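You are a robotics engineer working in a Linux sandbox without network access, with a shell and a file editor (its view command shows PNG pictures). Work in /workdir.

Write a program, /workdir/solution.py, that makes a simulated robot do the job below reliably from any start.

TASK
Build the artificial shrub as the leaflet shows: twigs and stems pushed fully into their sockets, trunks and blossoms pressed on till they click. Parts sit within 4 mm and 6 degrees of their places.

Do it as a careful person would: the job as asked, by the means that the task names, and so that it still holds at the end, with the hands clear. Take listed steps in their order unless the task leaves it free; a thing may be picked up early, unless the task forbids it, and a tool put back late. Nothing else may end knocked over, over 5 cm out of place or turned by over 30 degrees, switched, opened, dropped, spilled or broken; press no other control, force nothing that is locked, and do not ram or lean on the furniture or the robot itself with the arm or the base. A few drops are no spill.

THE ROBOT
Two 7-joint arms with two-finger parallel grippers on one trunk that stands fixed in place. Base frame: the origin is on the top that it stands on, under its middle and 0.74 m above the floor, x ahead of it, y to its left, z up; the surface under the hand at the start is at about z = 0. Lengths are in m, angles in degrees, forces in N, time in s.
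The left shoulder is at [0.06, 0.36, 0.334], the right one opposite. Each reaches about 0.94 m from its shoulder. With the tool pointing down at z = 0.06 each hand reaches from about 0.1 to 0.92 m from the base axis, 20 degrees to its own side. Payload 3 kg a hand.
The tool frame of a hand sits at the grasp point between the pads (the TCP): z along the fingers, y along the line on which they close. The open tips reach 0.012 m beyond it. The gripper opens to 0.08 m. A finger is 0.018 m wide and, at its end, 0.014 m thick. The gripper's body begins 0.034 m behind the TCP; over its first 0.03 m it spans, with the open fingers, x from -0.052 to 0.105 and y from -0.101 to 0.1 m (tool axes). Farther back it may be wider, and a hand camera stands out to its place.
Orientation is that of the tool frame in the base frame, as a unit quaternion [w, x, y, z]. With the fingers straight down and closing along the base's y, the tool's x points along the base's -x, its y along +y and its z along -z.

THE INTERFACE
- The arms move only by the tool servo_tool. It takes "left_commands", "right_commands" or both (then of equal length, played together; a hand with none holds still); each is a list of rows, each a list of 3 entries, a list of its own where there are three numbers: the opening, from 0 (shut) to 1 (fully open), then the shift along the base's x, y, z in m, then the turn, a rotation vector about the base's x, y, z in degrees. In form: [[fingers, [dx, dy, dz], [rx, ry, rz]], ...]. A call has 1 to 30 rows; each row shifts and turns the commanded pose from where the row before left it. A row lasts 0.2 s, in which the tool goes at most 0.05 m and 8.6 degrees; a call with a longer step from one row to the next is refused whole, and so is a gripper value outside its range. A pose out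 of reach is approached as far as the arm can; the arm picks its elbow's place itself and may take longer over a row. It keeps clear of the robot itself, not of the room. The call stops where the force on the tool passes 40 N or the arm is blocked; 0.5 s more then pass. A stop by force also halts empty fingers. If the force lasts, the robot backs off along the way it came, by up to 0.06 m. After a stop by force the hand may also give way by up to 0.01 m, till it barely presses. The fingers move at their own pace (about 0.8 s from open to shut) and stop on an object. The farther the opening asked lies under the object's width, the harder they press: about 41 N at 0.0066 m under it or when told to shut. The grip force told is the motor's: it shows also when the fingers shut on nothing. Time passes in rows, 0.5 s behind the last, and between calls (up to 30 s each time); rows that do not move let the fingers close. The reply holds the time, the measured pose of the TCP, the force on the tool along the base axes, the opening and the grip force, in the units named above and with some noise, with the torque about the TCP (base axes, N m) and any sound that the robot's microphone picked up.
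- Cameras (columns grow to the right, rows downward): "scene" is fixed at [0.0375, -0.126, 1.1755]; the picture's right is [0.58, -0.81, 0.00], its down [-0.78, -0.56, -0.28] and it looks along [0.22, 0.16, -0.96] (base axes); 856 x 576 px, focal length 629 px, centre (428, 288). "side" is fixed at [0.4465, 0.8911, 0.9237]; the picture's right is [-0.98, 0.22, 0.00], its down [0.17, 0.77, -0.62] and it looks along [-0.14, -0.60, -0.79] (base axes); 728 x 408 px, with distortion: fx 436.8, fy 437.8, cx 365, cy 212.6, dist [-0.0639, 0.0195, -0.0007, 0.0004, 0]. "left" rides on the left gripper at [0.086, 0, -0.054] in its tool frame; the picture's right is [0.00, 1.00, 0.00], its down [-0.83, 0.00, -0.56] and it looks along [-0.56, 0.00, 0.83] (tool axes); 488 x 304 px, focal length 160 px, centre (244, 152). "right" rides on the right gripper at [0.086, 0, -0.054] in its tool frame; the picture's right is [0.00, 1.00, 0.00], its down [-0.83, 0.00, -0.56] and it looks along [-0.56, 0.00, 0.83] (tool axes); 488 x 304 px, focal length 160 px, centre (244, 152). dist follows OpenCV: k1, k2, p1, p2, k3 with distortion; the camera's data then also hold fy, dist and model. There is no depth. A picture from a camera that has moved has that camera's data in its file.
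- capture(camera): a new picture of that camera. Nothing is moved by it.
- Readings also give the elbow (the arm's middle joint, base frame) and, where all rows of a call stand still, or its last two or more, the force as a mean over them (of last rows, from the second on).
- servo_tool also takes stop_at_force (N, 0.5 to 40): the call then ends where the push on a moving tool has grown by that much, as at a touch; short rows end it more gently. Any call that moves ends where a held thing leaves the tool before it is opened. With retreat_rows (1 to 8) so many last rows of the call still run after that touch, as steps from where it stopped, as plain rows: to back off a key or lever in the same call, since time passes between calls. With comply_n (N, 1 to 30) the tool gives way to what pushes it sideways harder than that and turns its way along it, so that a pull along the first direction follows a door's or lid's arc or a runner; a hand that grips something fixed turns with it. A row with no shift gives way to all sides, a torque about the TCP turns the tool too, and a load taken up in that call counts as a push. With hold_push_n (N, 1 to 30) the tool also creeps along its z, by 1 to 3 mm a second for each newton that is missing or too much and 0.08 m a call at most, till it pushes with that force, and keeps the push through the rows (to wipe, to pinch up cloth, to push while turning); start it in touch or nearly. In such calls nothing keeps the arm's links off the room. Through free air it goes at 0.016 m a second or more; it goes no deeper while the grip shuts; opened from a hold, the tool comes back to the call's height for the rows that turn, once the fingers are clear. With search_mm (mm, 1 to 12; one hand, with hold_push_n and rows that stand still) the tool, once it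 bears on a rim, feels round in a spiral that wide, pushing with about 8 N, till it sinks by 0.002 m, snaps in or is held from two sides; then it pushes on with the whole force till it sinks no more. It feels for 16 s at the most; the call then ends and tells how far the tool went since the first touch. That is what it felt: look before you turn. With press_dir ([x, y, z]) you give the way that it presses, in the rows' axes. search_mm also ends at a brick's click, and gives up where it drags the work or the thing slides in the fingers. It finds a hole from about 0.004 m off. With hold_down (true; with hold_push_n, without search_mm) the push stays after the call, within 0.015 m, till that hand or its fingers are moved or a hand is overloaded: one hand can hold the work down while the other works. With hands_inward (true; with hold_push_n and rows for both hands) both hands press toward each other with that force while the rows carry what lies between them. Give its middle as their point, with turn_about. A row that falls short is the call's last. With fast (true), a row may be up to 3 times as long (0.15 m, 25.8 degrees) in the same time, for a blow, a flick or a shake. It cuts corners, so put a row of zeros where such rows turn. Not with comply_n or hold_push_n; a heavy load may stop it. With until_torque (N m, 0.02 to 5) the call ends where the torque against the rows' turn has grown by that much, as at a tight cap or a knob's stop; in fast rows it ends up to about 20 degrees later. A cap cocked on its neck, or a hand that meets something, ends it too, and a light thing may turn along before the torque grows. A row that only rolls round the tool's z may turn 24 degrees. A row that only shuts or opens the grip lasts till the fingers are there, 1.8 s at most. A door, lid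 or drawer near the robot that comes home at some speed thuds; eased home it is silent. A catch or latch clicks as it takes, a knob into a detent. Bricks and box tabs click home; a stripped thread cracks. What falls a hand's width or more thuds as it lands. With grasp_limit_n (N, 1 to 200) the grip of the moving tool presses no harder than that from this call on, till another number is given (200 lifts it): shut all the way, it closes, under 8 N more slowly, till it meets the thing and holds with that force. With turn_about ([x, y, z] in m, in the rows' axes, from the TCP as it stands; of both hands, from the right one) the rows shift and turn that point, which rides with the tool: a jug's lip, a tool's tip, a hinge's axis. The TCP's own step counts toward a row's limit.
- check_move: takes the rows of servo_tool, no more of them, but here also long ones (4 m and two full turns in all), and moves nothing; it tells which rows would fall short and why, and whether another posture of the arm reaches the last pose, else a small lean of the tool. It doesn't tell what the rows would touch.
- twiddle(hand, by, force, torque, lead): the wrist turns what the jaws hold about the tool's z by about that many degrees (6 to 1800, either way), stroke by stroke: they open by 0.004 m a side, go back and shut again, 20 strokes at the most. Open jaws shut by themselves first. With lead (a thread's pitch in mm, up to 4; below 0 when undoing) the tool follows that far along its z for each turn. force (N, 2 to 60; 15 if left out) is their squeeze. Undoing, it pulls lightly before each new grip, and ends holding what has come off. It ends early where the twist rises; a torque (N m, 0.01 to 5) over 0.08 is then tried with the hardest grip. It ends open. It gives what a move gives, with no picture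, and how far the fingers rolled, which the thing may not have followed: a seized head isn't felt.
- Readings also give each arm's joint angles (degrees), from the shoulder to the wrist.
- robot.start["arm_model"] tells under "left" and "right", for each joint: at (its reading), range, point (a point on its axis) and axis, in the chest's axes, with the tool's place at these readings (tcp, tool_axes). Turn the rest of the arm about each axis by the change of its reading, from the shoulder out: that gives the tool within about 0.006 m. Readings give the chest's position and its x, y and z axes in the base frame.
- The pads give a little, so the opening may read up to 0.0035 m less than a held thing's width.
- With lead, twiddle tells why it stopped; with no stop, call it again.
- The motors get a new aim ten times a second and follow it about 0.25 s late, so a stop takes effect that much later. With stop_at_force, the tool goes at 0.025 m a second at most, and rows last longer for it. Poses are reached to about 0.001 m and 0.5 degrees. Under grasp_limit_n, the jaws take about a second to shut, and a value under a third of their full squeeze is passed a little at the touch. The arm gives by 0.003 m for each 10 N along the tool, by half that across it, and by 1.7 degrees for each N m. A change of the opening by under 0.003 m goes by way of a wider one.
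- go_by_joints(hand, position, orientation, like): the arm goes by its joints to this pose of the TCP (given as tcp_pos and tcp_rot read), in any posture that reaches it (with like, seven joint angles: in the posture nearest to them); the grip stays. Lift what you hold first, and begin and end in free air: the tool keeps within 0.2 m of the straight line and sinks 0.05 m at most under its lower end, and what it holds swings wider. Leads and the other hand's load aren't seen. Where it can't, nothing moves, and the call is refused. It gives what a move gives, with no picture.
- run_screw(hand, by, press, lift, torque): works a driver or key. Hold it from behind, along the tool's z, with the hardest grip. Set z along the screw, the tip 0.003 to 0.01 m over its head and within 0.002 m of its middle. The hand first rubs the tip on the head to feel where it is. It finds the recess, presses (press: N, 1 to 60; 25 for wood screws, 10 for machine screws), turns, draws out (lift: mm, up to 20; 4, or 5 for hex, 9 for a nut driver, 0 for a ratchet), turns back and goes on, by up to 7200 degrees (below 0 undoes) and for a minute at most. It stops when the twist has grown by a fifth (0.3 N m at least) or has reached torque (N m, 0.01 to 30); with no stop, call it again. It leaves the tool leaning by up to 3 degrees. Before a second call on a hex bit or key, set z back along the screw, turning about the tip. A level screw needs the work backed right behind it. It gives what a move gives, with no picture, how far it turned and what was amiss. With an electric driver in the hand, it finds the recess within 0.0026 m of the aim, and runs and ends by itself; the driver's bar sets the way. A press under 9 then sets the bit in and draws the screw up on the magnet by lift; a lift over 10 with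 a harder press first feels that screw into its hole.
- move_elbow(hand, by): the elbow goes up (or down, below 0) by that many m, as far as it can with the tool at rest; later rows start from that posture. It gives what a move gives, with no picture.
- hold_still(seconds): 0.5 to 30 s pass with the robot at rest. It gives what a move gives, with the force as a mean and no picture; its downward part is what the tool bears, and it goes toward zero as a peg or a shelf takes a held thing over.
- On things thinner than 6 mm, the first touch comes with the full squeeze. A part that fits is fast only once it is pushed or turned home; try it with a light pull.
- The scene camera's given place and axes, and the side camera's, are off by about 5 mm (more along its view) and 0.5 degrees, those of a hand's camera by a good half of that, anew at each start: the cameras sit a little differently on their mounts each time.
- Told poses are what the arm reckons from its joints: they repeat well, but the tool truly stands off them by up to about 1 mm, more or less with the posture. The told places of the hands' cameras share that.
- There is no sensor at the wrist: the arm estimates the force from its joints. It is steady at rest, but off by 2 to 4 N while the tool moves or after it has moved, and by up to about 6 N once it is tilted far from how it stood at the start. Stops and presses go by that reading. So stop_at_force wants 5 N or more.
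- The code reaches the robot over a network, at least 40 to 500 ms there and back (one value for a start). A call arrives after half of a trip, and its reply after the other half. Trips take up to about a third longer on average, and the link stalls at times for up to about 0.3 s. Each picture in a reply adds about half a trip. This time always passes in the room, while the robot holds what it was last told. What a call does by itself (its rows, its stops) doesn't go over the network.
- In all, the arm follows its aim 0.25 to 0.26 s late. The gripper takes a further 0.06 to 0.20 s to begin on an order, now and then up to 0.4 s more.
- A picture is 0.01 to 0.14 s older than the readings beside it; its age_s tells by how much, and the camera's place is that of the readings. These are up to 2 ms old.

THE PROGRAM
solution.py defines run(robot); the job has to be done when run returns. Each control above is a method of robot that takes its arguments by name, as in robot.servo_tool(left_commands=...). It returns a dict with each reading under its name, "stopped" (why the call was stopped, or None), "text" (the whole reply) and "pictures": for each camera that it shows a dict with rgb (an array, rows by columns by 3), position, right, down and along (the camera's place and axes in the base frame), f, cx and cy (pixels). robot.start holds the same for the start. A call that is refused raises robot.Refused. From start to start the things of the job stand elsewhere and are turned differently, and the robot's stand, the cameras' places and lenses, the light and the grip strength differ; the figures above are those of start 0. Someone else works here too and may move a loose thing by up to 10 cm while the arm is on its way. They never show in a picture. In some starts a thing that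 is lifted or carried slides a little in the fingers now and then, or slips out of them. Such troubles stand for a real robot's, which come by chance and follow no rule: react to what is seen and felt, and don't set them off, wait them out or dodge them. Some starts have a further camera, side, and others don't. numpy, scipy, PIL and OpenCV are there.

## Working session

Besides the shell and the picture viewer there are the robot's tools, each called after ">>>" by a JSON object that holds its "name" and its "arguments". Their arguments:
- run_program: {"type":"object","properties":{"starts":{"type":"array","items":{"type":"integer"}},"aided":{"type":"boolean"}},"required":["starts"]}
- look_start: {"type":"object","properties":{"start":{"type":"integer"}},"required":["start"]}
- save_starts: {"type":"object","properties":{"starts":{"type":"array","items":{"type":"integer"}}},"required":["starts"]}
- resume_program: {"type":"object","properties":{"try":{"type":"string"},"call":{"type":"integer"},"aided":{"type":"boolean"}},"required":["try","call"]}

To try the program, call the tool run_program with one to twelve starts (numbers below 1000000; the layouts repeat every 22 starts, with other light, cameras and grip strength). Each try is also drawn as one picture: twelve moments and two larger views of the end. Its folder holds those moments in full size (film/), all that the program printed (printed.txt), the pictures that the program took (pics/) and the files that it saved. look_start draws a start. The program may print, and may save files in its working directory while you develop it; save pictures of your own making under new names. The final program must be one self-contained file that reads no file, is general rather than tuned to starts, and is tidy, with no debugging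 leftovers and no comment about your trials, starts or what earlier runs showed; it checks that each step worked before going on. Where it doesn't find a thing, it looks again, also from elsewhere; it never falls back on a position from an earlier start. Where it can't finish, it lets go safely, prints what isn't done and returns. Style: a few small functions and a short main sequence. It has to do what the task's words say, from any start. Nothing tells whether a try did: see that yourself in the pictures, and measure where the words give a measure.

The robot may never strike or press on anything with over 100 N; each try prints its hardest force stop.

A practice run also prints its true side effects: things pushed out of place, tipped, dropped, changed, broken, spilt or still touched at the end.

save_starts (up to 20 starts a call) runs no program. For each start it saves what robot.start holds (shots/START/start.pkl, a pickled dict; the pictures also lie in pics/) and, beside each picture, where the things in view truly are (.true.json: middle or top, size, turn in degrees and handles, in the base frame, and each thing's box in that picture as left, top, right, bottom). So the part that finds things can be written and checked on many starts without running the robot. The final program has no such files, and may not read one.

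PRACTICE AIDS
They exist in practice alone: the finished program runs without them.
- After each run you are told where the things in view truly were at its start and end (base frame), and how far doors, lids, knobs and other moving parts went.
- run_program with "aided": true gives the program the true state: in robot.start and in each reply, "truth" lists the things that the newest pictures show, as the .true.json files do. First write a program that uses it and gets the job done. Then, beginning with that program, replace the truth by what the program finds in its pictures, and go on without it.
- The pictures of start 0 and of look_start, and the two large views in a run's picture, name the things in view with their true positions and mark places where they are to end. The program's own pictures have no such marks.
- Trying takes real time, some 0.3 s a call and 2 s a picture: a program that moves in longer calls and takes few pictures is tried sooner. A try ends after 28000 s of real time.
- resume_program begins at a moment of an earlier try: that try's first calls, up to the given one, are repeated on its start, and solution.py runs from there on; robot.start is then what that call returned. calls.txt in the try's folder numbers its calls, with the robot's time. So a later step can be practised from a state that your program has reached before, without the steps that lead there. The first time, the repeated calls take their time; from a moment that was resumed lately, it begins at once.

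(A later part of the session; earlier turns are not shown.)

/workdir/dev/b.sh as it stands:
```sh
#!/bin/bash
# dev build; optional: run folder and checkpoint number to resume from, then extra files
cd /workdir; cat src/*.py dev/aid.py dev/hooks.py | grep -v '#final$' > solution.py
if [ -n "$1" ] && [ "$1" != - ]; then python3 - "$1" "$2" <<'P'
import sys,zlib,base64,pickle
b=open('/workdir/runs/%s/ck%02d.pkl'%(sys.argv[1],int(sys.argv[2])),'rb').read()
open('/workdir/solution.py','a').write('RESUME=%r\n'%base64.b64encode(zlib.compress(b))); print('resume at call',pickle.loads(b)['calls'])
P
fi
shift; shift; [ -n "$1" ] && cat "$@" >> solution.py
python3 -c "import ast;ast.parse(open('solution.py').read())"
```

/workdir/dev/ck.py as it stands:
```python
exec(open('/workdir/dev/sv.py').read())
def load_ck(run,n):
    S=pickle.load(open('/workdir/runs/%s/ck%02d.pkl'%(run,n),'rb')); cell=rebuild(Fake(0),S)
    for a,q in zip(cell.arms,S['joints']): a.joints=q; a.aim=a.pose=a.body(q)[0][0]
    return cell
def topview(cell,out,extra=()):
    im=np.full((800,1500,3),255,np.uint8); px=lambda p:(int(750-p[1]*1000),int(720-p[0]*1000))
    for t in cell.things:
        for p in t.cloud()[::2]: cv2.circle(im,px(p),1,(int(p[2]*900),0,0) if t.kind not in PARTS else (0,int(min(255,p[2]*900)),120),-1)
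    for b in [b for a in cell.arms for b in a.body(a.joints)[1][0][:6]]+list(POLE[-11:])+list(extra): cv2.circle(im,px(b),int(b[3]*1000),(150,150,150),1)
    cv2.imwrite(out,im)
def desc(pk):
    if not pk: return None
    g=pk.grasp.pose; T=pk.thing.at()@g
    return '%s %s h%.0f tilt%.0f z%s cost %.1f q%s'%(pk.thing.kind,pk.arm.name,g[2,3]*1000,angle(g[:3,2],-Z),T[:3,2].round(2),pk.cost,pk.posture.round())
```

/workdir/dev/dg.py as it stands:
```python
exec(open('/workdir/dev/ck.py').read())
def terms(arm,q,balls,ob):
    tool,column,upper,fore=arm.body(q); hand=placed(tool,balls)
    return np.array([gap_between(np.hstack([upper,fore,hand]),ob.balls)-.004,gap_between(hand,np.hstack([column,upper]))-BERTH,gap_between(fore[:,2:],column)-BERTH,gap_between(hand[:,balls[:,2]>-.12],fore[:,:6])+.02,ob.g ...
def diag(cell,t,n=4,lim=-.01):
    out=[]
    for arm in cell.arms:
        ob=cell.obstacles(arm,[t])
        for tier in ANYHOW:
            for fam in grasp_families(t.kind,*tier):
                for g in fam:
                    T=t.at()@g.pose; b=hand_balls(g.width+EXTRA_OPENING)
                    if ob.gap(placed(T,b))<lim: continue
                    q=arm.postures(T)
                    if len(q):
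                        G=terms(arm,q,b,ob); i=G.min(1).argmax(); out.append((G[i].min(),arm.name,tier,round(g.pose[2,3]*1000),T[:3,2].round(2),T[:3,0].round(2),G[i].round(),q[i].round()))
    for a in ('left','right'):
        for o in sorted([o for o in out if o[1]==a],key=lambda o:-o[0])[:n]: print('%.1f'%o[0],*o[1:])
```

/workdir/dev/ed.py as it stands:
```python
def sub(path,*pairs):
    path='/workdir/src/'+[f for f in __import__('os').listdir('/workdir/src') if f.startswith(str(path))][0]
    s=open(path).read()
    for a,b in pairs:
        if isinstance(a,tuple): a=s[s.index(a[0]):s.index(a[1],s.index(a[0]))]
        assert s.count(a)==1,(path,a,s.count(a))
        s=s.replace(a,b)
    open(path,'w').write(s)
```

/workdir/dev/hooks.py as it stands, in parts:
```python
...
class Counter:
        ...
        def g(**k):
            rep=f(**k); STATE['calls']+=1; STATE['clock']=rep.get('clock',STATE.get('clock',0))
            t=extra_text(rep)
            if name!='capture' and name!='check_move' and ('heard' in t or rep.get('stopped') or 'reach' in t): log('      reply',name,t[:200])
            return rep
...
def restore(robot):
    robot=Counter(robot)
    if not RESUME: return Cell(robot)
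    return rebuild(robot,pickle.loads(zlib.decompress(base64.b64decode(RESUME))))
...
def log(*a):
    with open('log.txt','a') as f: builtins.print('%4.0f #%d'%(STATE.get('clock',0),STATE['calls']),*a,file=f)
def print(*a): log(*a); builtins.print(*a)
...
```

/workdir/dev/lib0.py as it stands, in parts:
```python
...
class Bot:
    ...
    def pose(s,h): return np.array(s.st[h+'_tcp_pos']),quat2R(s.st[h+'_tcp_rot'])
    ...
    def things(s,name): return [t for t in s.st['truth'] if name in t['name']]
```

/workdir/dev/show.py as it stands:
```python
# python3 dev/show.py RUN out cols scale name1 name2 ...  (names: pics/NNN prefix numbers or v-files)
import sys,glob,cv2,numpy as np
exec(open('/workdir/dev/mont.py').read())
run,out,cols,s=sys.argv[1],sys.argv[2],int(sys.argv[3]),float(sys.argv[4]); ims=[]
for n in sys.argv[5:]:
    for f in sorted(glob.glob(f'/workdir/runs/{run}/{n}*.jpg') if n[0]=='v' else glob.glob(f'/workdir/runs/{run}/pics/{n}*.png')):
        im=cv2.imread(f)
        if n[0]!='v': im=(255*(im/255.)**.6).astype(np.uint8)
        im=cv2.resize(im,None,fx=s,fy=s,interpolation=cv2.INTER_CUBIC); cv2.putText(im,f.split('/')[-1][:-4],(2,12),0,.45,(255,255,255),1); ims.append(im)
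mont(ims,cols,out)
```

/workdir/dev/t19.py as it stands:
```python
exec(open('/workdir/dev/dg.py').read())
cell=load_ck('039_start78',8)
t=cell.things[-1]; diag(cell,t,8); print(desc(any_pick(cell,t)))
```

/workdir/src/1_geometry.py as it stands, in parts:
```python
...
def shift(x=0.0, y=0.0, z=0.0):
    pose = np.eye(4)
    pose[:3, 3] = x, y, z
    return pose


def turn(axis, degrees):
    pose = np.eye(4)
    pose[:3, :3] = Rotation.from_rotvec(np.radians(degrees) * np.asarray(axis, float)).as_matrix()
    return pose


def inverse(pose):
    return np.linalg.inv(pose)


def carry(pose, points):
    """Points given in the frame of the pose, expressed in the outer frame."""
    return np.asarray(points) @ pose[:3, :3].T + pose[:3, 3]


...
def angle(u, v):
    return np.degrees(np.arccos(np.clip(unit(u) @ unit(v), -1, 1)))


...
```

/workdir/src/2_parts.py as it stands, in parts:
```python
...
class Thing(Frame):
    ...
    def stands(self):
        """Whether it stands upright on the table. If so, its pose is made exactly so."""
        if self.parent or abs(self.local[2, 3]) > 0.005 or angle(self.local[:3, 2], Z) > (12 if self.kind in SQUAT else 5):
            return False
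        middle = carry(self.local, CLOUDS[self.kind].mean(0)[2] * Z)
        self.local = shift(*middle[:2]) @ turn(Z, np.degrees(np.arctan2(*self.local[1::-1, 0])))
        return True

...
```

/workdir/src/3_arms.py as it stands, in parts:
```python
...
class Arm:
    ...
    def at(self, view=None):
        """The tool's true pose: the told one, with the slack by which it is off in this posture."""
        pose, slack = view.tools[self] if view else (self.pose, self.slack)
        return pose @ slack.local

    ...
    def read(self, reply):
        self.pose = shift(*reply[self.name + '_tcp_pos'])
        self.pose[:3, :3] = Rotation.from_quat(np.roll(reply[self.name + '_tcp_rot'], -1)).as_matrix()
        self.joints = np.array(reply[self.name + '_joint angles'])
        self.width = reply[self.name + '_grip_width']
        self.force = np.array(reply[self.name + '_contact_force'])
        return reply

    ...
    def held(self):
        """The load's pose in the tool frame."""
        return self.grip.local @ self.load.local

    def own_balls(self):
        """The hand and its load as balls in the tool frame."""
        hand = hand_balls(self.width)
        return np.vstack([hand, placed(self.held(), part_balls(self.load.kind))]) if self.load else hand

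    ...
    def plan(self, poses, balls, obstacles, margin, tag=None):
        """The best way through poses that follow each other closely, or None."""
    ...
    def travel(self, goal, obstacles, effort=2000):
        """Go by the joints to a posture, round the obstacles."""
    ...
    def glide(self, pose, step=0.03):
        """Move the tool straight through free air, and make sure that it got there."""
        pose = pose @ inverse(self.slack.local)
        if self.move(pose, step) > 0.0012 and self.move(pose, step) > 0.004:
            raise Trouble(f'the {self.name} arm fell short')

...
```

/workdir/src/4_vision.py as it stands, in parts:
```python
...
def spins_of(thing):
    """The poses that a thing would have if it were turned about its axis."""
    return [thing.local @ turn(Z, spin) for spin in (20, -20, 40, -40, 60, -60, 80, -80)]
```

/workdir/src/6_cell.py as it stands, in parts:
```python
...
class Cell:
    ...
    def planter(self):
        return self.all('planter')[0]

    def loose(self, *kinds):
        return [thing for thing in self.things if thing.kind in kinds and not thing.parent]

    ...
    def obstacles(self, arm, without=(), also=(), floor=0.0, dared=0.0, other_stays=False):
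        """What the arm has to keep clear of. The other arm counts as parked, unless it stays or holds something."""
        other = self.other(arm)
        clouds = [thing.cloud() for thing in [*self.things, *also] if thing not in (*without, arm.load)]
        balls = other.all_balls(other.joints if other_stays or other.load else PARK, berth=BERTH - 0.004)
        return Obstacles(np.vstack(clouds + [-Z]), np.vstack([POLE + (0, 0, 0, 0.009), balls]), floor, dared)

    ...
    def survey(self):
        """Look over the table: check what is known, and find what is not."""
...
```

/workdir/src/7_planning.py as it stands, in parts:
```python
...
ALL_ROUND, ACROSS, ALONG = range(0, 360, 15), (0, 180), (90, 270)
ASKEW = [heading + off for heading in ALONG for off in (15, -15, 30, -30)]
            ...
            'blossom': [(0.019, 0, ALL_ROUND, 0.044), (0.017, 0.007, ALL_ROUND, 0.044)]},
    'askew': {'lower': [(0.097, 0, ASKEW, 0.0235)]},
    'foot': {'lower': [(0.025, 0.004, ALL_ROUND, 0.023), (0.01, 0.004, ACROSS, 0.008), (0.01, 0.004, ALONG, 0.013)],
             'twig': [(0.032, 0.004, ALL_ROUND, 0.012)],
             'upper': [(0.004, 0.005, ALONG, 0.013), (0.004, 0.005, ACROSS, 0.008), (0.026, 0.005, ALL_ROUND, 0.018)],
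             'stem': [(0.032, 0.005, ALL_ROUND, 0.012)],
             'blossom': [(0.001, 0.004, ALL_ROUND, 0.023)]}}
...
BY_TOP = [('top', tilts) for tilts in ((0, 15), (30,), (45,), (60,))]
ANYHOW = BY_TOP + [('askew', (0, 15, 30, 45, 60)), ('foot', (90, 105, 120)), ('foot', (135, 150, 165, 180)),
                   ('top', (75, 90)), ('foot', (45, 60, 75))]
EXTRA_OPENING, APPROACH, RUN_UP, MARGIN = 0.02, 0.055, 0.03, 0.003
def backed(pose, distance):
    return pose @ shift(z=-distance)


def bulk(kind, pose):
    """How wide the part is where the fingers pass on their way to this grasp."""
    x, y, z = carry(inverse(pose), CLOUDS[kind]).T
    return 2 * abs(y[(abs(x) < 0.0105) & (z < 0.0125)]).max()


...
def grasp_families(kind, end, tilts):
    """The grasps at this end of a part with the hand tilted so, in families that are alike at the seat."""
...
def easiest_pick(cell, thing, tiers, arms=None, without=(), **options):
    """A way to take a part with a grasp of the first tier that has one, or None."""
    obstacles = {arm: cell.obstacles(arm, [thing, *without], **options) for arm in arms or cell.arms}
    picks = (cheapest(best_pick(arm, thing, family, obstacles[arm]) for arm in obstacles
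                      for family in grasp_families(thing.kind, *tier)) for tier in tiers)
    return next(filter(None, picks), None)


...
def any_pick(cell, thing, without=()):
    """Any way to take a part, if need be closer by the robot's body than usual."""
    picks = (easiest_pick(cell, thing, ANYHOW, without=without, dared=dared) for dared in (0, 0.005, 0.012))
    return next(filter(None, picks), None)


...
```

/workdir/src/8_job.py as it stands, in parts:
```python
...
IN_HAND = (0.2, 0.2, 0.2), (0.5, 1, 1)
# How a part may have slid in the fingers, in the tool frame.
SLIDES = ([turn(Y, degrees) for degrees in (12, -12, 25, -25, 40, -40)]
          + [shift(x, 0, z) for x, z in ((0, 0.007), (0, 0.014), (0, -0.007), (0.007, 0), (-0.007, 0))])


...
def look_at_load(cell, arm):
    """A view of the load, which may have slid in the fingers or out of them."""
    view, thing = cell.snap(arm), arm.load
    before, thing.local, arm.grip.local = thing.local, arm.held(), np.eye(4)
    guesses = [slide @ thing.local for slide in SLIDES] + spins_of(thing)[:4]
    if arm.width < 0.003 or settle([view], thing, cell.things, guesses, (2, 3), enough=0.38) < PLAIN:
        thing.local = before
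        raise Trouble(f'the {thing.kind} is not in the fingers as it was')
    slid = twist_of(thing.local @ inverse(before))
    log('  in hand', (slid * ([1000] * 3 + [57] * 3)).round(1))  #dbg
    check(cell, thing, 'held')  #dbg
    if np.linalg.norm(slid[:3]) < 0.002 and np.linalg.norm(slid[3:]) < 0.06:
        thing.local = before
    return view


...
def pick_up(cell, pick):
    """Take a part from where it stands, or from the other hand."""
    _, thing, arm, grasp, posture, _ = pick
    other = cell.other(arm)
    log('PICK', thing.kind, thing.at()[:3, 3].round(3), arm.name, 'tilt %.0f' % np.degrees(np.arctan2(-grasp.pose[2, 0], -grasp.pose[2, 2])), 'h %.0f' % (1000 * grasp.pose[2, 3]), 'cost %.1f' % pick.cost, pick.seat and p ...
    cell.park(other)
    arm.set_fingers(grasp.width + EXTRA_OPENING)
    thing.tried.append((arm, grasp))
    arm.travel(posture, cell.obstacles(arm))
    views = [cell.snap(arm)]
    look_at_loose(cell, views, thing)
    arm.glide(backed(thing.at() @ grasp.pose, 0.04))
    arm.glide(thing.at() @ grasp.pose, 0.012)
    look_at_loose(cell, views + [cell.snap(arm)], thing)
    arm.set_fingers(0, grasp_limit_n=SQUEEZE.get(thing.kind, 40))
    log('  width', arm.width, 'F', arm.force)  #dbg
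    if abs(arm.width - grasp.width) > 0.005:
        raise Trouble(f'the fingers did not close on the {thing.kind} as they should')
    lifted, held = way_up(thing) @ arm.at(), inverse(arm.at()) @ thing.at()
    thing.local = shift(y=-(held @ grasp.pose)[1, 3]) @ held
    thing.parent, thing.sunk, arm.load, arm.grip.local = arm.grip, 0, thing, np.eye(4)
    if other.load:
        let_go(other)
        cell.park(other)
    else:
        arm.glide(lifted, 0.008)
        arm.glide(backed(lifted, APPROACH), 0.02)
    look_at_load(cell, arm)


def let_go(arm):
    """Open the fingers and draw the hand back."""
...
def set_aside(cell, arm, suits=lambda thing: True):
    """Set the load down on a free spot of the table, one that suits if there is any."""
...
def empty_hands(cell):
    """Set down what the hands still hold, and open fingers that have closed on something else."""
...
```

View /workdir/tmp/a.png

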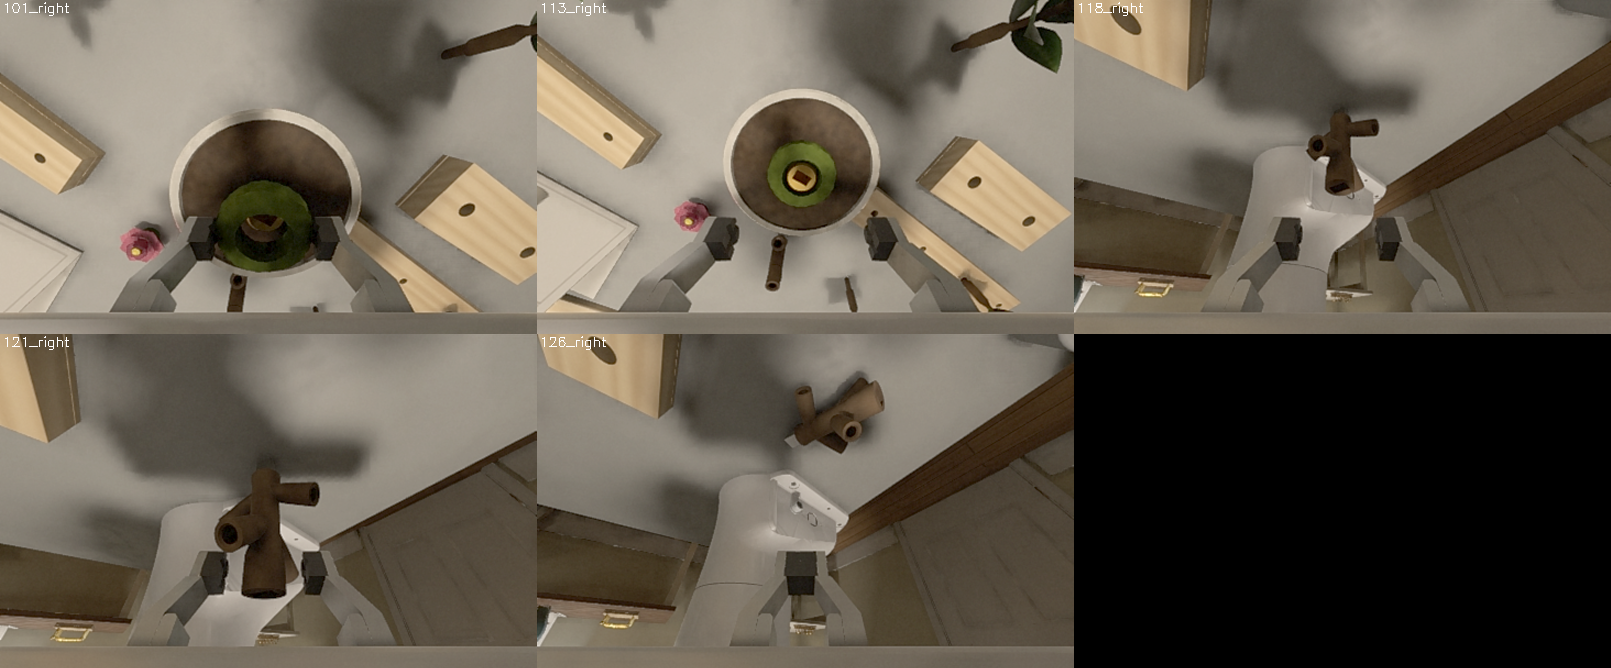

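```bash
cd /workdir; export OMP_NUM_THREADS=1 OPENBLAS_NUM_THREADS=1; cat > /tmp/e.py <<'E'
exec(open('/workdir/dev/ed.py').read())
sub(8,("    if abs(arm.width - grasp.width) > 0.005:","    if not grasp.width / 2 < arm.width < grasp.width + 0.005:"),
("""# How a part may have slid in the fingers, in the tool frame.
SLIDES = ([turn(Y, degrees) for degrees in (12, -12, 25, -25, 40, -40)]
          + [shift(x, 0, z) for x, z in ((0, 0.007), (0, 0.014), (0, -0.007), (0.007, 0), (-0.007, 0))])
""","""# How a part may have slid in the fingers, in the tool frame.
SLIDES = ([turn(Y, degrees) for degrees in (12, -12, 25, -25, 40, -40)]
          + [shift(x, 0, z) for x, z in ((0, 0.007), (0, 0.014), (0, -0.007), (0.007, 0), (-0.007, 0))])
"""),
("guesses = [slide @ thing.local for slide in SLIDES] + spins_of(thing)[:4]",
 "guesses = [slide @ thing.local for slide in SLIDES] + [thing.local @ shift(z=z) for z in (0.007, 0.013)] + spins_of(thing)[:4]"))
sub(7,("'twig': [(0.032, 0.004, ALL_ROUND, 0.012)],","'twig': [(0.032, 0.004, ALL_ROUND, 0.012), (0.038, 0.007, ALL_ROUND, 0.012)],"),
("'stem': [(0.032, 0.005, ALL_ROUND, 0.012)],","'stem': [(0.032, 0.005, ALL_ROUND, 0.012), (0.035, 0.007, ALL_ROUND, 0.012)],"))
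E
python3 /tmp/e.py; python3 dev/t19.py | cut -c1-170 | sed -n '1,4p;9,11p;$p'; grep CHECKPOINT runs/039_start78/log.txt | head -9; bash dev/b.sh 039_start78 6
```

```text
5.4 left ('foot', (45, 60, 75)) 40 [ 0.03 -0.09 -1.  ] [0.95 0.3  0.  ] [285.  22.  49. 136.   5. 166.] [-142.  -16.  146.  170.  113.   15.   89.]
3.8 left ('foot', (45, 60, 75)) 40 [-0.05  0.15 -0.99] [0.93 0.36 0.  ] [287.  37.  11. 130.   4. 167.] [ -31.   12.   -1.  169. -112.    9.  -79.]
2.4 left ('foot', (90, 105, 120)) 38 [ 0.19  0.24 -0.95] [0.91 0.31 0.26] [286.   2.  40. 126.   3. 166.] [ -33.   10.   10.  171. -148.   20.  -35.]
0.9 left ('foot', (45, 60, 75)) 33 [ 0.03 -0.09 -1.  ] [0.95 0.3  0.  ] [266.  32.  59. 144.   1. 162.] [ 12.  15. -12. 168. 121.   9.  77.]
-2.0 right ('foot', (45, 60, 75)) 40 [-0.15  0.37 -0.92] [0.91 0.42 0.02] [ 39. 293. 342. 144.  -2.   4.] [-141.  -86. -119.   65.  -65.   42. -111.]
-2.7 right ('foot', (90, 105, 120)) 38 [ 0.09  0.47 -0.88] [0.91 0.31 0.26] [  3. 261. 349. 146.  -3.  87.] [  64.   65.   14.   76.  -31.   13. -107.]
-2.7 right ('foot', (45, 60, 75)) 33 [-0.05  0.15 -0.99] [0.93 0.36 0.  ] [ -3. 317. 373. 144.  -1.  10.] [-121.  -76. -147.   53.  -33.   51. -115.]
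None
 127 #65 CHECKPOINT 1 call 65
 177 #97 CHECKPOINT 2 call 97
 208 #115 CHECKPOINT 3 call 115
 241 #143 CHECKPOINT 4 call 143
 408 #241 CHECKPOINT 5 call 241
 458 #275 CHECKPOINT 6 call 275
 508 #310 CHECKPOINT 7 call 310
 580 #360 CHECKPOINT 8 call 360
 646 #397 CHECKPOINT 9 call 397
resume at call 275
```

```bash
cd /workdir; export OMP_NUM_THREADS=1 OPENBLAS_NUM_THREADS=1; cat > /tmp/e.py <<'E'
exec(open('/workdir/dev/ed.py').read())
sub(7,("'askew': {'lower': [(0.097, 0, ASKEW, 0.0235)]},","'askew': {'lower': [(0.097, 0, ASKEW, 0.0255)], 'twig': [(0.145, 0, range(45, 360, 90), 0.033)]},"),
("('top', (75, 90)), ('foot', (45, 60, 75))]","('top', (75, 90)), ('foot', (45, 60, 75)), ('askew', (75, 90))]"))
E
python3 /tmp/e.py; cat > dev/t19.py <<'E'
exec(open('/workdir/dev/dg.py').read())
for k in ('twig','lower'):
  for end,tilts in ANYHOW:
    if end=='askew': print(k,tilts,[(round(angle(f[0].pose[:3,2],-Z)),len(f),round(bulk(k,f[0].pose),3)) for f in grasp_families(k,end,tilts)])
cell=load_ck('039_start78',8)
t=cell.things[-1]; print(desc(any_pick(cell,t)))
E
python3 dev/t19.py; bash dev/b.sh 039_start78 8
```

```text
twig (0, 15, 30, 45, 60) [(0, 4, np.float64(0.026)), (30, 4, np.float64(0.026)), (60, 4, np.float64(0.026)), (45, 4, np.float64(0.026)), (15, 4, np.float64(0.026)), (15, 4, np.float64(0.026)), (45, 4, np.float64(0.026)), (60, 4, np.float64(0.026)), (30, 4, np.float64(0.026))]
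twig (75, 90) [(75, 4, np.float64(0.026)), (75, 4, np.float64(0.026))]
lower (0, 15, 30, 45, 60) [(0, 8, np.float64(0.023)), (30, 8, np.float64(0.023)), (60, 8, np.float64(0.023)), (45, 8, np.float64(0.023)), (15, 8, np.float64(0.023)), (15, 8, np.float64(0.023)), (45, 8, np.float64(0.023)), (60, 8, np.float64(0.023)), (30, 8, np.float64(0.023))]
lower (75, 90) [(75, 4, np.float64(0.023)), (75, 4, np.float64(0.023))]
twig left h145 tilt15 z[-0.81 -0.3  -0.5 ] cost 0.0 q[-26.  33.   6. 121.  -2.  87.  -3.]
resume at call 360
```

```bash
cd /workdir; sed -i 's/range(45, 360, 90), 0.033)/range(45, 360, 90), 0.026)/' src/7_planning.py; cat > dev/stop1.py <<'E'
_add=add_part
class Done(Exception): pass
def add_part(cell,kind):
    if kind!='twig': raise Done
    _add(cell,kind)
_run=run
def run(robot):
    try: _run(robot)
    except Done: print('twigs done')
E
bash dev/b.sh 039_start78 8 dev/stop1.py
```

```text
resume at call 360
```

>>> {"name": "resume_program", "arguments": {"try": "039_start78", "call": 360}}

```text
start 78: the program ran to its end; ended at 893 s after 181 calls; force stops 0; side effects: none; picture: runs/042_start78/film.png
truly, at the start (base frame, m): green moss ring middle [0.325, -0.46, 0.008], turned 90.0 degrees; leafy twig middle [0.221, 0.408, 0.076], turned -25.0 degrees; leafy twig middle [0.435, 0.28, 0.076], turned 47.0 degrees; leafy twig middle [0.407, 0.113, 0.076], turned 97.0 degrees; leafy twig middle [0.49, -0.005, 0.076], turned -162.0 degrees; flower stem middle [0.123, -0.093, 0.045], turned -99.0 degrees; flower stem middle [0.227, -0.364, 0.045], turned -179.0 degrees; flower stem middle [0.398, -0.282, 0.045], turned 153.0 degrees; long lower trunk middle [0.094, 0.212, 0.053], turned -60.0 degrees; short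 upper trunk middle [0.186, 0.149, 0.04], turned 89.0 degrees; pink camellia blossom middle [0.249, -0.199, 0.015], turned 132.0 degrees; pink camellia blossom middle [0.068, -0.174, 0.015], turned 8.0 degrees; pink camellia blossom middle [0.167, -0.18, 0.015], turned 83.0 degrees; leaflet middle [0.592, -0.379, 0.133], turned -93.0 degrees; weighted white planter middle [0.32, -0.05, 0.04], turned -90.0 degrees; stem block middle [0.353, -0.279, 0.013], turned -85.0 degrees
truly, at the end (base frame, m): green moss ring middle [0.319, -0.05, 0.074], turned -173.0 degrees; leafy twig middle [0.397, -0.05, 0.179], turned 147.0 degrees; leafy twig middle [0.243, -0.049, 0.179], turned 64.0 degrees; leafy twig middle [0.32, -0.136, 0.136], turned 65.0 degrees; leafy twig middle [0.321, 0.036, 0.136], turned -33.0 degrees; flower stem middle [0.123, -0.093, 0.045], turned -99.0 degrees; flower stem middle [0.227, -0.364, 0.045], turned -179.0 degrees; flower stem middle [0.398, -0.282, 0.045], turned 153.0 degrees; long lower trunk middle [0.32, -0.05, 0.111], turned -90.0 degrees; short upper trunk middle [0.186, 0.149, 0.04], turned 89.0 degrees; pink camellia blossom middle [0.57, 0.131, 0.015], turned -173.0 degrees; pink camellia blossom middle [0.068, -0.174, 0.015], turned 8.0 degrees; pink camellia blossom middle [0.569, 0.281, 0.015], turned 165.0 degrees; weighted white planter middle [0.32, -0.05, 0.04], turned -90.0 degrees; stem block middle [0.353, -0.279, 0.013], turned -85.0 degrees; leaflet middle [0.592, -0.379, 0.133], turned -93.0 degrees
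Setback: the twig is not where it was.
Setback: the planter is not where it was.
Setback: the twig is not where it was.
twigs done
```

```bash
cd /workdir; grep -v "  seat \|    push" runs/042_start78/log.txt | cut -c1-200 | grep -v 'settle \(blossom\|stem\|upper\|lower\|ring\|.* block\)' | head -90
```

```text
   0 #360 CHECKPOINT 8 call 360
   0 #360 PICK twig [0.215 0.412 0.004] left tilt 15 h 145 cost 0.0 None
 592 #366     settle twig [0.13 0.18 0.17 0.16 0.17]
 592 #366 Setback: the twig is not where it was.
 651 #405 SURVEY 1 16 views
 651 #405     settle planter [0.51 0.51 0.51 0.51 0.51]
 651 #405     settle twig [0.24 0.27 0.27 0.25 0.22]
 651 #405     settle twig [0.44 0.43 0.36 0.22 0.23 0.17 0.17 0.16 0.12 0.44 0.44 0.44 0.44]
 651 #405     settle twig [0.55]
 651 #405     settle twig [0.63]
 651 #405    confirm twig [0.24 0.51 0.12 0.49 0.12 0.17 0.25 0.14 0.09 0.11 0.11 0.1  0.1  0.17 0.1  0.11 0.09 0.09 0.11 0.14 0.17 0.1 ]
 651 #405     settle twig [0.51 0.27 0.25 0.51 0.5  0.51 0.51]
 651 #405    confirm twig [0.24 0.5  0.14 0.49 0.13 0.09 0.2  0.1  0.11 0.1  0.09 0.35 0.13 0.09 0.12 0.24 0.12 0.1  0.11 0.07 0.08 0.14]
 651 #405     settle twig [0.51 0.27 0.25 0.51 0.5  0.51 0.51]
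 651 #405 CHECKPOINT 9 call 405
 651 #405 PICK twig [0.215 0.406 0.004] left tilt 60 h 133 cost 1.1 [ 0.8 -0.   0.6]
 681 #411     settle twig [0.51 0.51 0.51 0.51 0.51]
 684 #414     settle twig [0.44 0.44 0.44 0.44 0.45]
 686 #415   width 0.0186 F [-1.8  1.7  0.5]
 689 #418     settle twig [0.08 0.1  0.12 0.1  0.12 0.05 0.07 0.03 0.04 0.31 0.03 0.51 0.52 0.51 0.51 0.46]
 689 #418   in hand [-9.6  0.   1.1  2.1  4.2 -1. ]
 695 #422     settle twig [0.37 0.23 0.23 0.16 0.09 0.06 0.11 0.35 0.14 0.25 0.17 0.28 0.22 0.12 0.27 0.29 0.24 0.23 0.36 0.37 0.28 0.35]
 695 #422   in hand [ 0.2 -0.1 -0.3 -0.   0.1 -0.2]
 695 #422     settle planter [0.23 0.23 0.23 0.23 0.23]
 695 #422 Setback: the planter is not where it was.
 698 #423 ASIDE twig [[0.0, 0.0, 1.0], [0.57, -0.019, 0.0]] 12
 709 #430     settle twig [0.02]
 709 #430 Setback: the twig is not where it was.
 768 #470 SURVEY 2 16 views
 768 #470     settle planter [0.59]
 768 #470     settle twig [0.03]
 768 #470     settle twig [0.46 0.46 0.42 0.24 0.17 0.23 0.17 0.23 0.15 0.46 0.46 0.46 0.46]
 768 #470     settle twig [0.61]
 768 #470     settle twig [0.64]
 768 #470    confirm stem [0.54 0.39 0.18 0.23 0.18 0.2  0.16 0.2  0.1  0.17 0.15 0.22 0.13 0.14 0.13 0.15 0.12 0.12 0.11 0.23 0.14 0.15 0.09]
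 768 #470    confirm twig [0.11 0.27 0.09 0.64]
 768 #470     settle twig [0.72 0.27 0.28]
 768 #470    confirm stem [0.54 0.18 0.53 0.16 0.39 0.22 0.21 0.19 0.18 0.17 0.2  0.24 0.18 0.28 0.15 0.15 0.21 0.13 0.17 0.18 0.19 0.19 0.12 0.2 ]
 768 #470 CHECKPOINT 10 call 470
 768 #470 PICK twig [ 0.569 -0.035  0.002] left tilt -90 h 38 cost 1.2 None
 806 #480     settle twig [0.61]
 809 #483     settle twig [0.49 0.49 0.49 0.49 0.48]
 811 #484   width 0.0109 F [ 0.1 -0.5  2.5]
 814 #487     settle twig [0.45 0.45 0.45 0.45 0.19]
 814 #487   in hand [ 0.2  0.1 -0.5 -0.6 -0.2 -0.2]
 819 #490     settle twig [0.44 0.45 0.45 0.44 0.08]
 819 #490   in hand [ 0.2 -0.  -0.6 -0.7 -0.3 -0.1]
 819 #490 PICK twig [0.42 0.   0.42] right tilt 0 h 133 cost -0.1 None
 827 #494     settle twig [0.63]
 830 #497     settle twig [0.51 0.51 0.52 0.51 0.51]
 832 #498   width 0.024 F [3.5 1.5 0.9]
 843 #504     settle twig [0.55]
 843 #504   in hand [-0.1 -0.  -0.4 -0.1 -0.1  0.1]
 843 #504 ASIDE twig [[0.0, -0.0, 1.0], [0.57, -0.02, 0.0]] 12
 858 #512     settle twig [0.78]
 858 #512 CHECKPOINT 11 call 512
 858 #512 PICK twig [ 0.57  -0.019 -0.   ] right tilt 0 h 133 cost -0.7 [ 0.8 -0.   0.6]
 862 #515     settle twig [0.78]
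 865 #518     settle twig [0.68]
 868 #519   width 0.0234 F [ 0.2 -0.4  1.2]
 870 #522     settle twig [0.73]
 870 #522   in hand [-0.1 -0.1  0.  -0.  -0.   0.1]
 874 #525     settle twig [0.7]
 874 #525   in hand [ 0.4 -0.1 -0.4  0.  -0.3  0.1]
 874 #525     settle planter [0.54 0.53 0.53 0.53 0.53]
 874 #525   measured 0.67 [-0.2 -0.1 50.4] tilt 0.2 grip [ 0.1 -0.  -0.1  0.  -0.1  0.1]
 876 #527   measured 0.67 [ 0.4 -0.  32.4] tilt 0.1 grip [ 0.1 -0.  -0.1  0.  -0.2  0.2]
 878 #529   measured 0.67 [-0.  -0.3 24.4] tilt 0.1 grip [ 0.2  0.  -0.2  0.1 -0.2  0.2]
 889 #538   ended at -0.4 F 7.5 False
 892 #541     settle twig [0.73]
 892 #541   seated 0.73 [ 0.   0.   0.3  1.4 -2.  -5.6]
 892 #541 CHECKPOINT 12 call 541
 892 #541 twigs done
```

```bash
cd /workdir; ls runs/042_start78/pics | grep png | tr '\n' ' ' | cut -c1-900; ls runs/042_start78/v*| head -12 | tr '\n' ' '; sed -n 358,368p runs/042_start78/calls.txt
```

```text
403_right.png 410_left.png 415_left.png 418_left.png 420_left.png 422_left.png 425_left.png 427_left.png 430_left.png 433_left.png 436_right.png 438_right.png 440_right.png 442_right.png 444_right.png 446_right.png 448_right.png 450_right.png 457_left.png 460_left.png 464_left.png 468_left.png 476_left.png 483_left.png 485_left.png 488_left.png 490_left.png 492_left.png 494_left.png 496_left.png 498_left.png 501_right.png 503_right.png 507_right.png 509_right.png 511_right.png 514_right.png 516_right.png 518_right.png 529_left.png 532_left.png 536_left.png 539_left.png 543_right.png 546_right.png 554_right.png 562_right.png 565_right.png 568_right.png 572_right.png 575_right.png 578_right.png 580_right.png 592_right.png 
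runs/042_start78/v109_twig.jpg runs/042_start78/v110_twig.jpg runs/042_start78/v111_twig.jpg runs/042_start78/v112_twig.jpg runs/042_start78/v130_twig.jpg runs/042_start78/v131_twig.jpg runs/042_start78/v132_twig.jpg runs/042_start78/v133_twig.jpg runs/042_start78/v134_twig.jpg runs/042_start78/v135_twig.jpg runs/042_start78/v136_twig.jpg runs/042_start78/v137_twig.jpg 358 578.1 s capture
359 580.6 s go_by_joints
360 581.0 s capture
361 583.8 s go_by_joints
362 585.7 s go_by_joints
363 586.9 s servo_tool
364 590.2 s go_by_joints
365 591.5 s go_by_joints
366 591.8 s capture
367 595.2 s go_by_joints
368 596.5 s go_by_joints
```

```bash
cd /workdir; python3 dev/show.py 042_start78 tmp/a.png 3 1.2 410_ 457_ 460_ 464_ 468_ 476_; cat dev/ov.py
```

```text
# overlay of a checkpoint's things on the program's pictures: run ck calls...
exec(open('/workdir/dev/ck.py').read())
import sys
run=sys.argv[1]; cell=load_ck(run,int(sys.argv[2])); ims=[]
caps=[l.split()[0] for l in open(f'/workdir/runs/{run}/calls.txt') if 'capture' in l]; F=sorted((f for f in glob.glob(f'/workdir/runs/{run}/pics/*.json') if '/000_' not in f and 'true' not in f),key=lambda f:int(f.split('/')[-1].split('_')[0]))
for c in sys.argv[3:]:
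    f=F[caps.index(c)]; J=json.load(open(f)); im=cv2.imread(f[:-4]+'png'); arm=cell.arms['right' in f]
    T=camera_pose(J)
    im=cv2.resize((255*(im/255)**.6).astype(np.uint8),None,fx=1.5,fy=1.5)
    for t in cell.things:
        if t.kind in PARTS or t.kind=='planter':
            p=carry(inverse(T),carry(t.at(),CORNERS[t.kind])); p=p[p[:,2]>.02]
            for u in (np.array([J['cx'],J['cy']])+J['f']*p[:,:2]/p[:,2:])*1.5: cv2.circle(im,tuple(u.astype(int)),1,(255,255,0),-1)
    cv2.putText(im,c,(5,20),0,.7,(0,255,255),2); ims.append(im)
ims+=[0*ims[0]]*(len(ims)%2)
cv2.imwrite('/workdir/tmp/ov.png',np.vstack([np.hstack(ims[i:i+2]) for i in range(0,len(ims),2)]))
```

View /workdir/tmp/a.png

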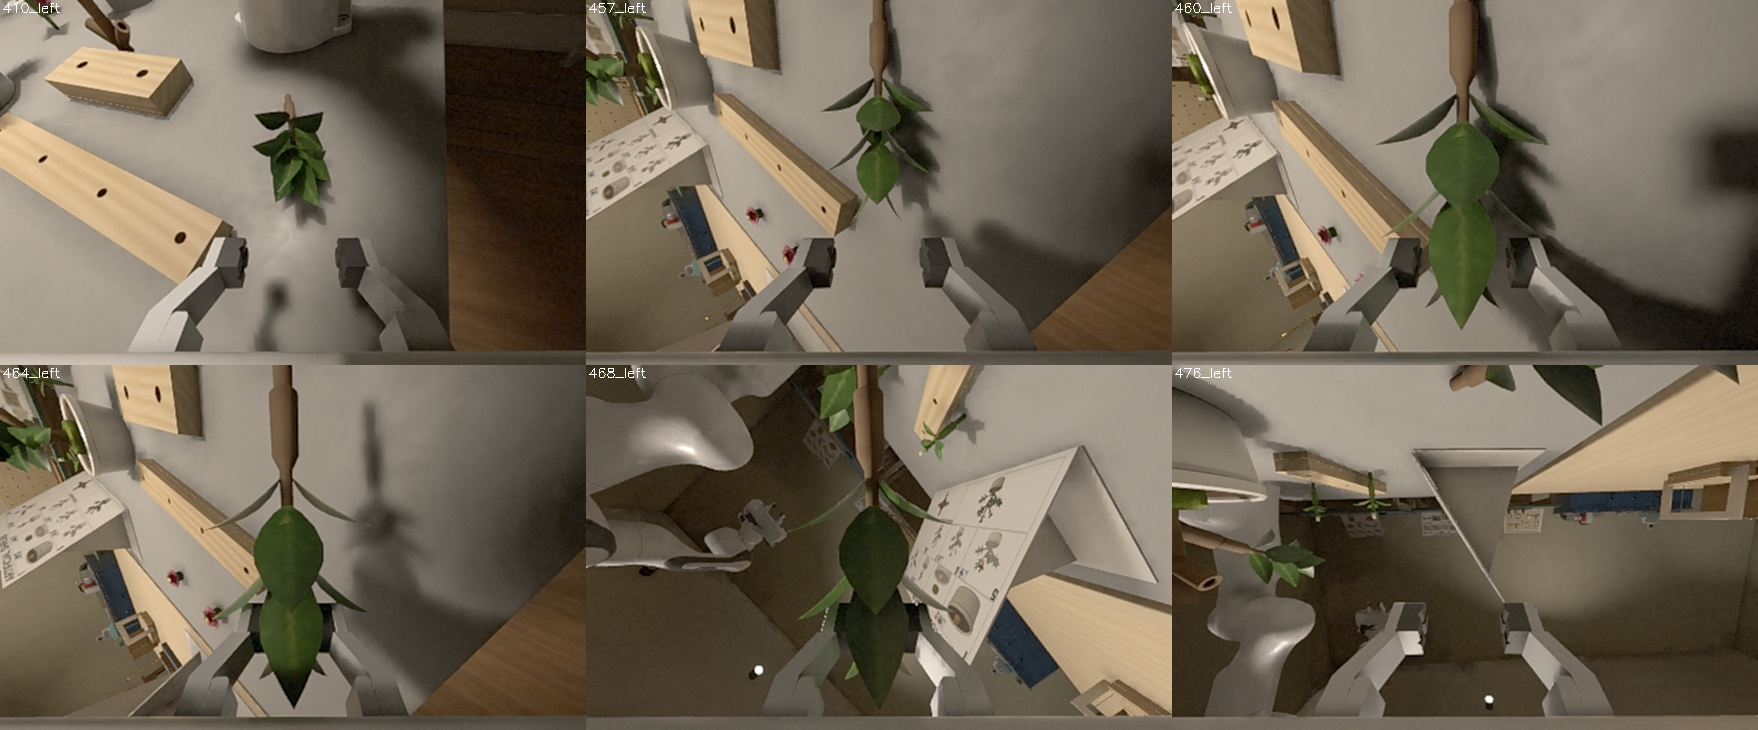

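```bash
cd /workdir; export OMP_NUM_THREADS=1 OPENBLAS_NUM_THREADS=1; cat > dev/t19.py <<'E'
exec(open('/workdir/dev/dg.py').read())
for r,n in (('039_start78',8),('039_start78',9),('039_start78',12),('042_start78',9)):
    cell=load_ck(r,n); t=cell.loose('twig')[0]; print(r,n,t.at()[:3,3].round(4),t.at()[:3,2].round(3),t.at()[:3,0].round(2),carry(t.at(),.076*Z).round(4),[a.camera.local[:3,3].round(4) for a in cell.arms])
E
python3 dev/t19.py; python3 dev/ov.py 042_start78 8 366 ; grep -n 'twig' runs/039_start78/log.txt | sed -n '/#360/p' | cut -c1-200
```

```text
039_start78 8 [0.2151 0.4115 0.0043] [0.915 0.31  0.26 ] [ 0.4  -0.68 -0.62] [0.2846 0.4351 0.0241] [array([ 0.0826,  0.0004, -0.0527]), array([ 0.0855,  0.0023, -0.0506])]
039_start78 9 [0.2144 0.4121 0.003 ] [0.913 0.309 0.266] [ 0.41 -0.67 -0.62] [0.2838 0.4356 0.0232] [array([ 0.0826,  0.0004, -0.0527]), array([ 0.0855,  0.0023, -0.0506])]
039_start78 12 [0.2142 0.411  0.0033] [0.915 0.309 0.26 ] [-0.4   0.68  0.62] [0.2837 0.4345 0.0231] [array([ 0.0826,  0.0004, -0.0527]), array([ 0.0855,  0.0023, -0.0506])]
042_start78 9 [0.2146 0.4058 0.0045] [0.894 0.372 0.249] [-0.15  0.77 -0.62] [0.2826 0.4341 0.0234] [array([ 0.0826,  0.0004, -0.0527]), array([ 0.0855,  0.0023, -0.0506])]
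200: 580 #360     settle twig [0.02]
207: 580 #360     settle twig block [0.83]
211: 580 #360     settle twig [0.5  0.5  0.5  0.18 0.22 0.22 0.2  0.21 0.17 0.5  0.5  0.5  0.5 ]
212: 580 #360   seat twig 0.50 [-0.2  0.4  0.4  1.5  1.1  3.6]
213: 580 #360     settle twig [0.61]
214: 580 #360   seat twig 0.61 [-0.6 -0.   0.2  1.7  2.   3.6]
215: 580 #360     settle twig [0.63]
216: 580 #360   seat twig 0.63 [ 0.3 -0.  -0.2  1.  -2.3  3.9]
221: 580 #360    confirm twig [0.55]
222: 580 #360     settle twig [0.56 0.3  0.26]
224: 580 #360 Setback: no twig can be got at.Traceback (most recent call last):
  File "/workdir/dev/ov.py", line 7, in <module>
    f=F[caps.index(c)]; J=json.load(open(f)); im=cv2.imread(f[:-4]+'png'); arm=cell.arms['right' in f]
      ~^^^^^^^^^^^^^^^
IndexError: list index out of range
```

```bash
cd /workdir; cat > dev/x1.py <<'E'
# experiment: twig handles, standing and lying
def trial(cell,t,tiers,n=[0]):
    try:
        pick=easiest_pick(cell,t,tiers)
        if not pick: return log('RESULT none',tiers)
        pick_up(cell,pick); w=pick.arm.width; set_aside(cell,pick.arm); log('RESULT',tiers,'tilt %.0f'%np.degrees(np.arctan2(-pick.grasp.pose[2,0],-pick.grasp.pose[2,2])),w,'stands',t.stands())
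    except Trouble as e:
        log('RESULT',tiers,'TROUBLE',e); empty_hands(cell); cell.survey()
def run(robot):
    cell=restore(robot); cell.look_round=lambda *a:cell.views[:4]; cell.survey(); g=np.random.default_rng(int(1e4*abs(cell.arms[0].camera.local[1,3])*100))
    for tier in [('askew',(0,)),('askew',(30,)),('askew',(45,)),('askew',(60,)),('askew',(75,)),('top',(30,)),('top',(45,))]:
        ts=[t for t in cell.loose('twig') if t.stands()]
        if ts: trial(cell,ts[g.integers(len(ts))],[tier])
    for t in [t for t in cell.loose('twig') if t.stands()][:3]:
        try:
            pick=easiest_pick(cell,t,BY_TOP[:1])
            if not pick: continue
            pick_up(cell,pick); arm=pick.arm; ob=cell.obstacles(arm)
            for _ in range(100):
                T=shift(g.uniform(.2,.45),cell.planter().local[1,3]+g.uniform(-.4,.4),.02)@turn(Z,g.uniform(0,360))@turn(Y,g.uniform(15,30))@inverse(arm.held())
                p=arm.plan([T,backed(T,.06)],arm.own_balls(),ob,.015)
                if p: break
            arm.travel(p.posture,ob); log('DROP'); let_go(arm); cell.things.remove(t); arm.glide(shift(z=.1)@arm.at())
        except Trouble as e: print(e); empty_hands(cell)
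    cell.survey()
    for _ in range(4):
        ts=[t for t in cell.loose('twig') if not t.stands()]
        if ts: trial(cell,ts[g.integers(len(ts))],[('askew',(0,15,30,45,60)),('askew',(75,90))][::int(g.choice([-1,1]))])
E
bash dev/b.sh - - dev/x1.py
```

```text
(no output)
```

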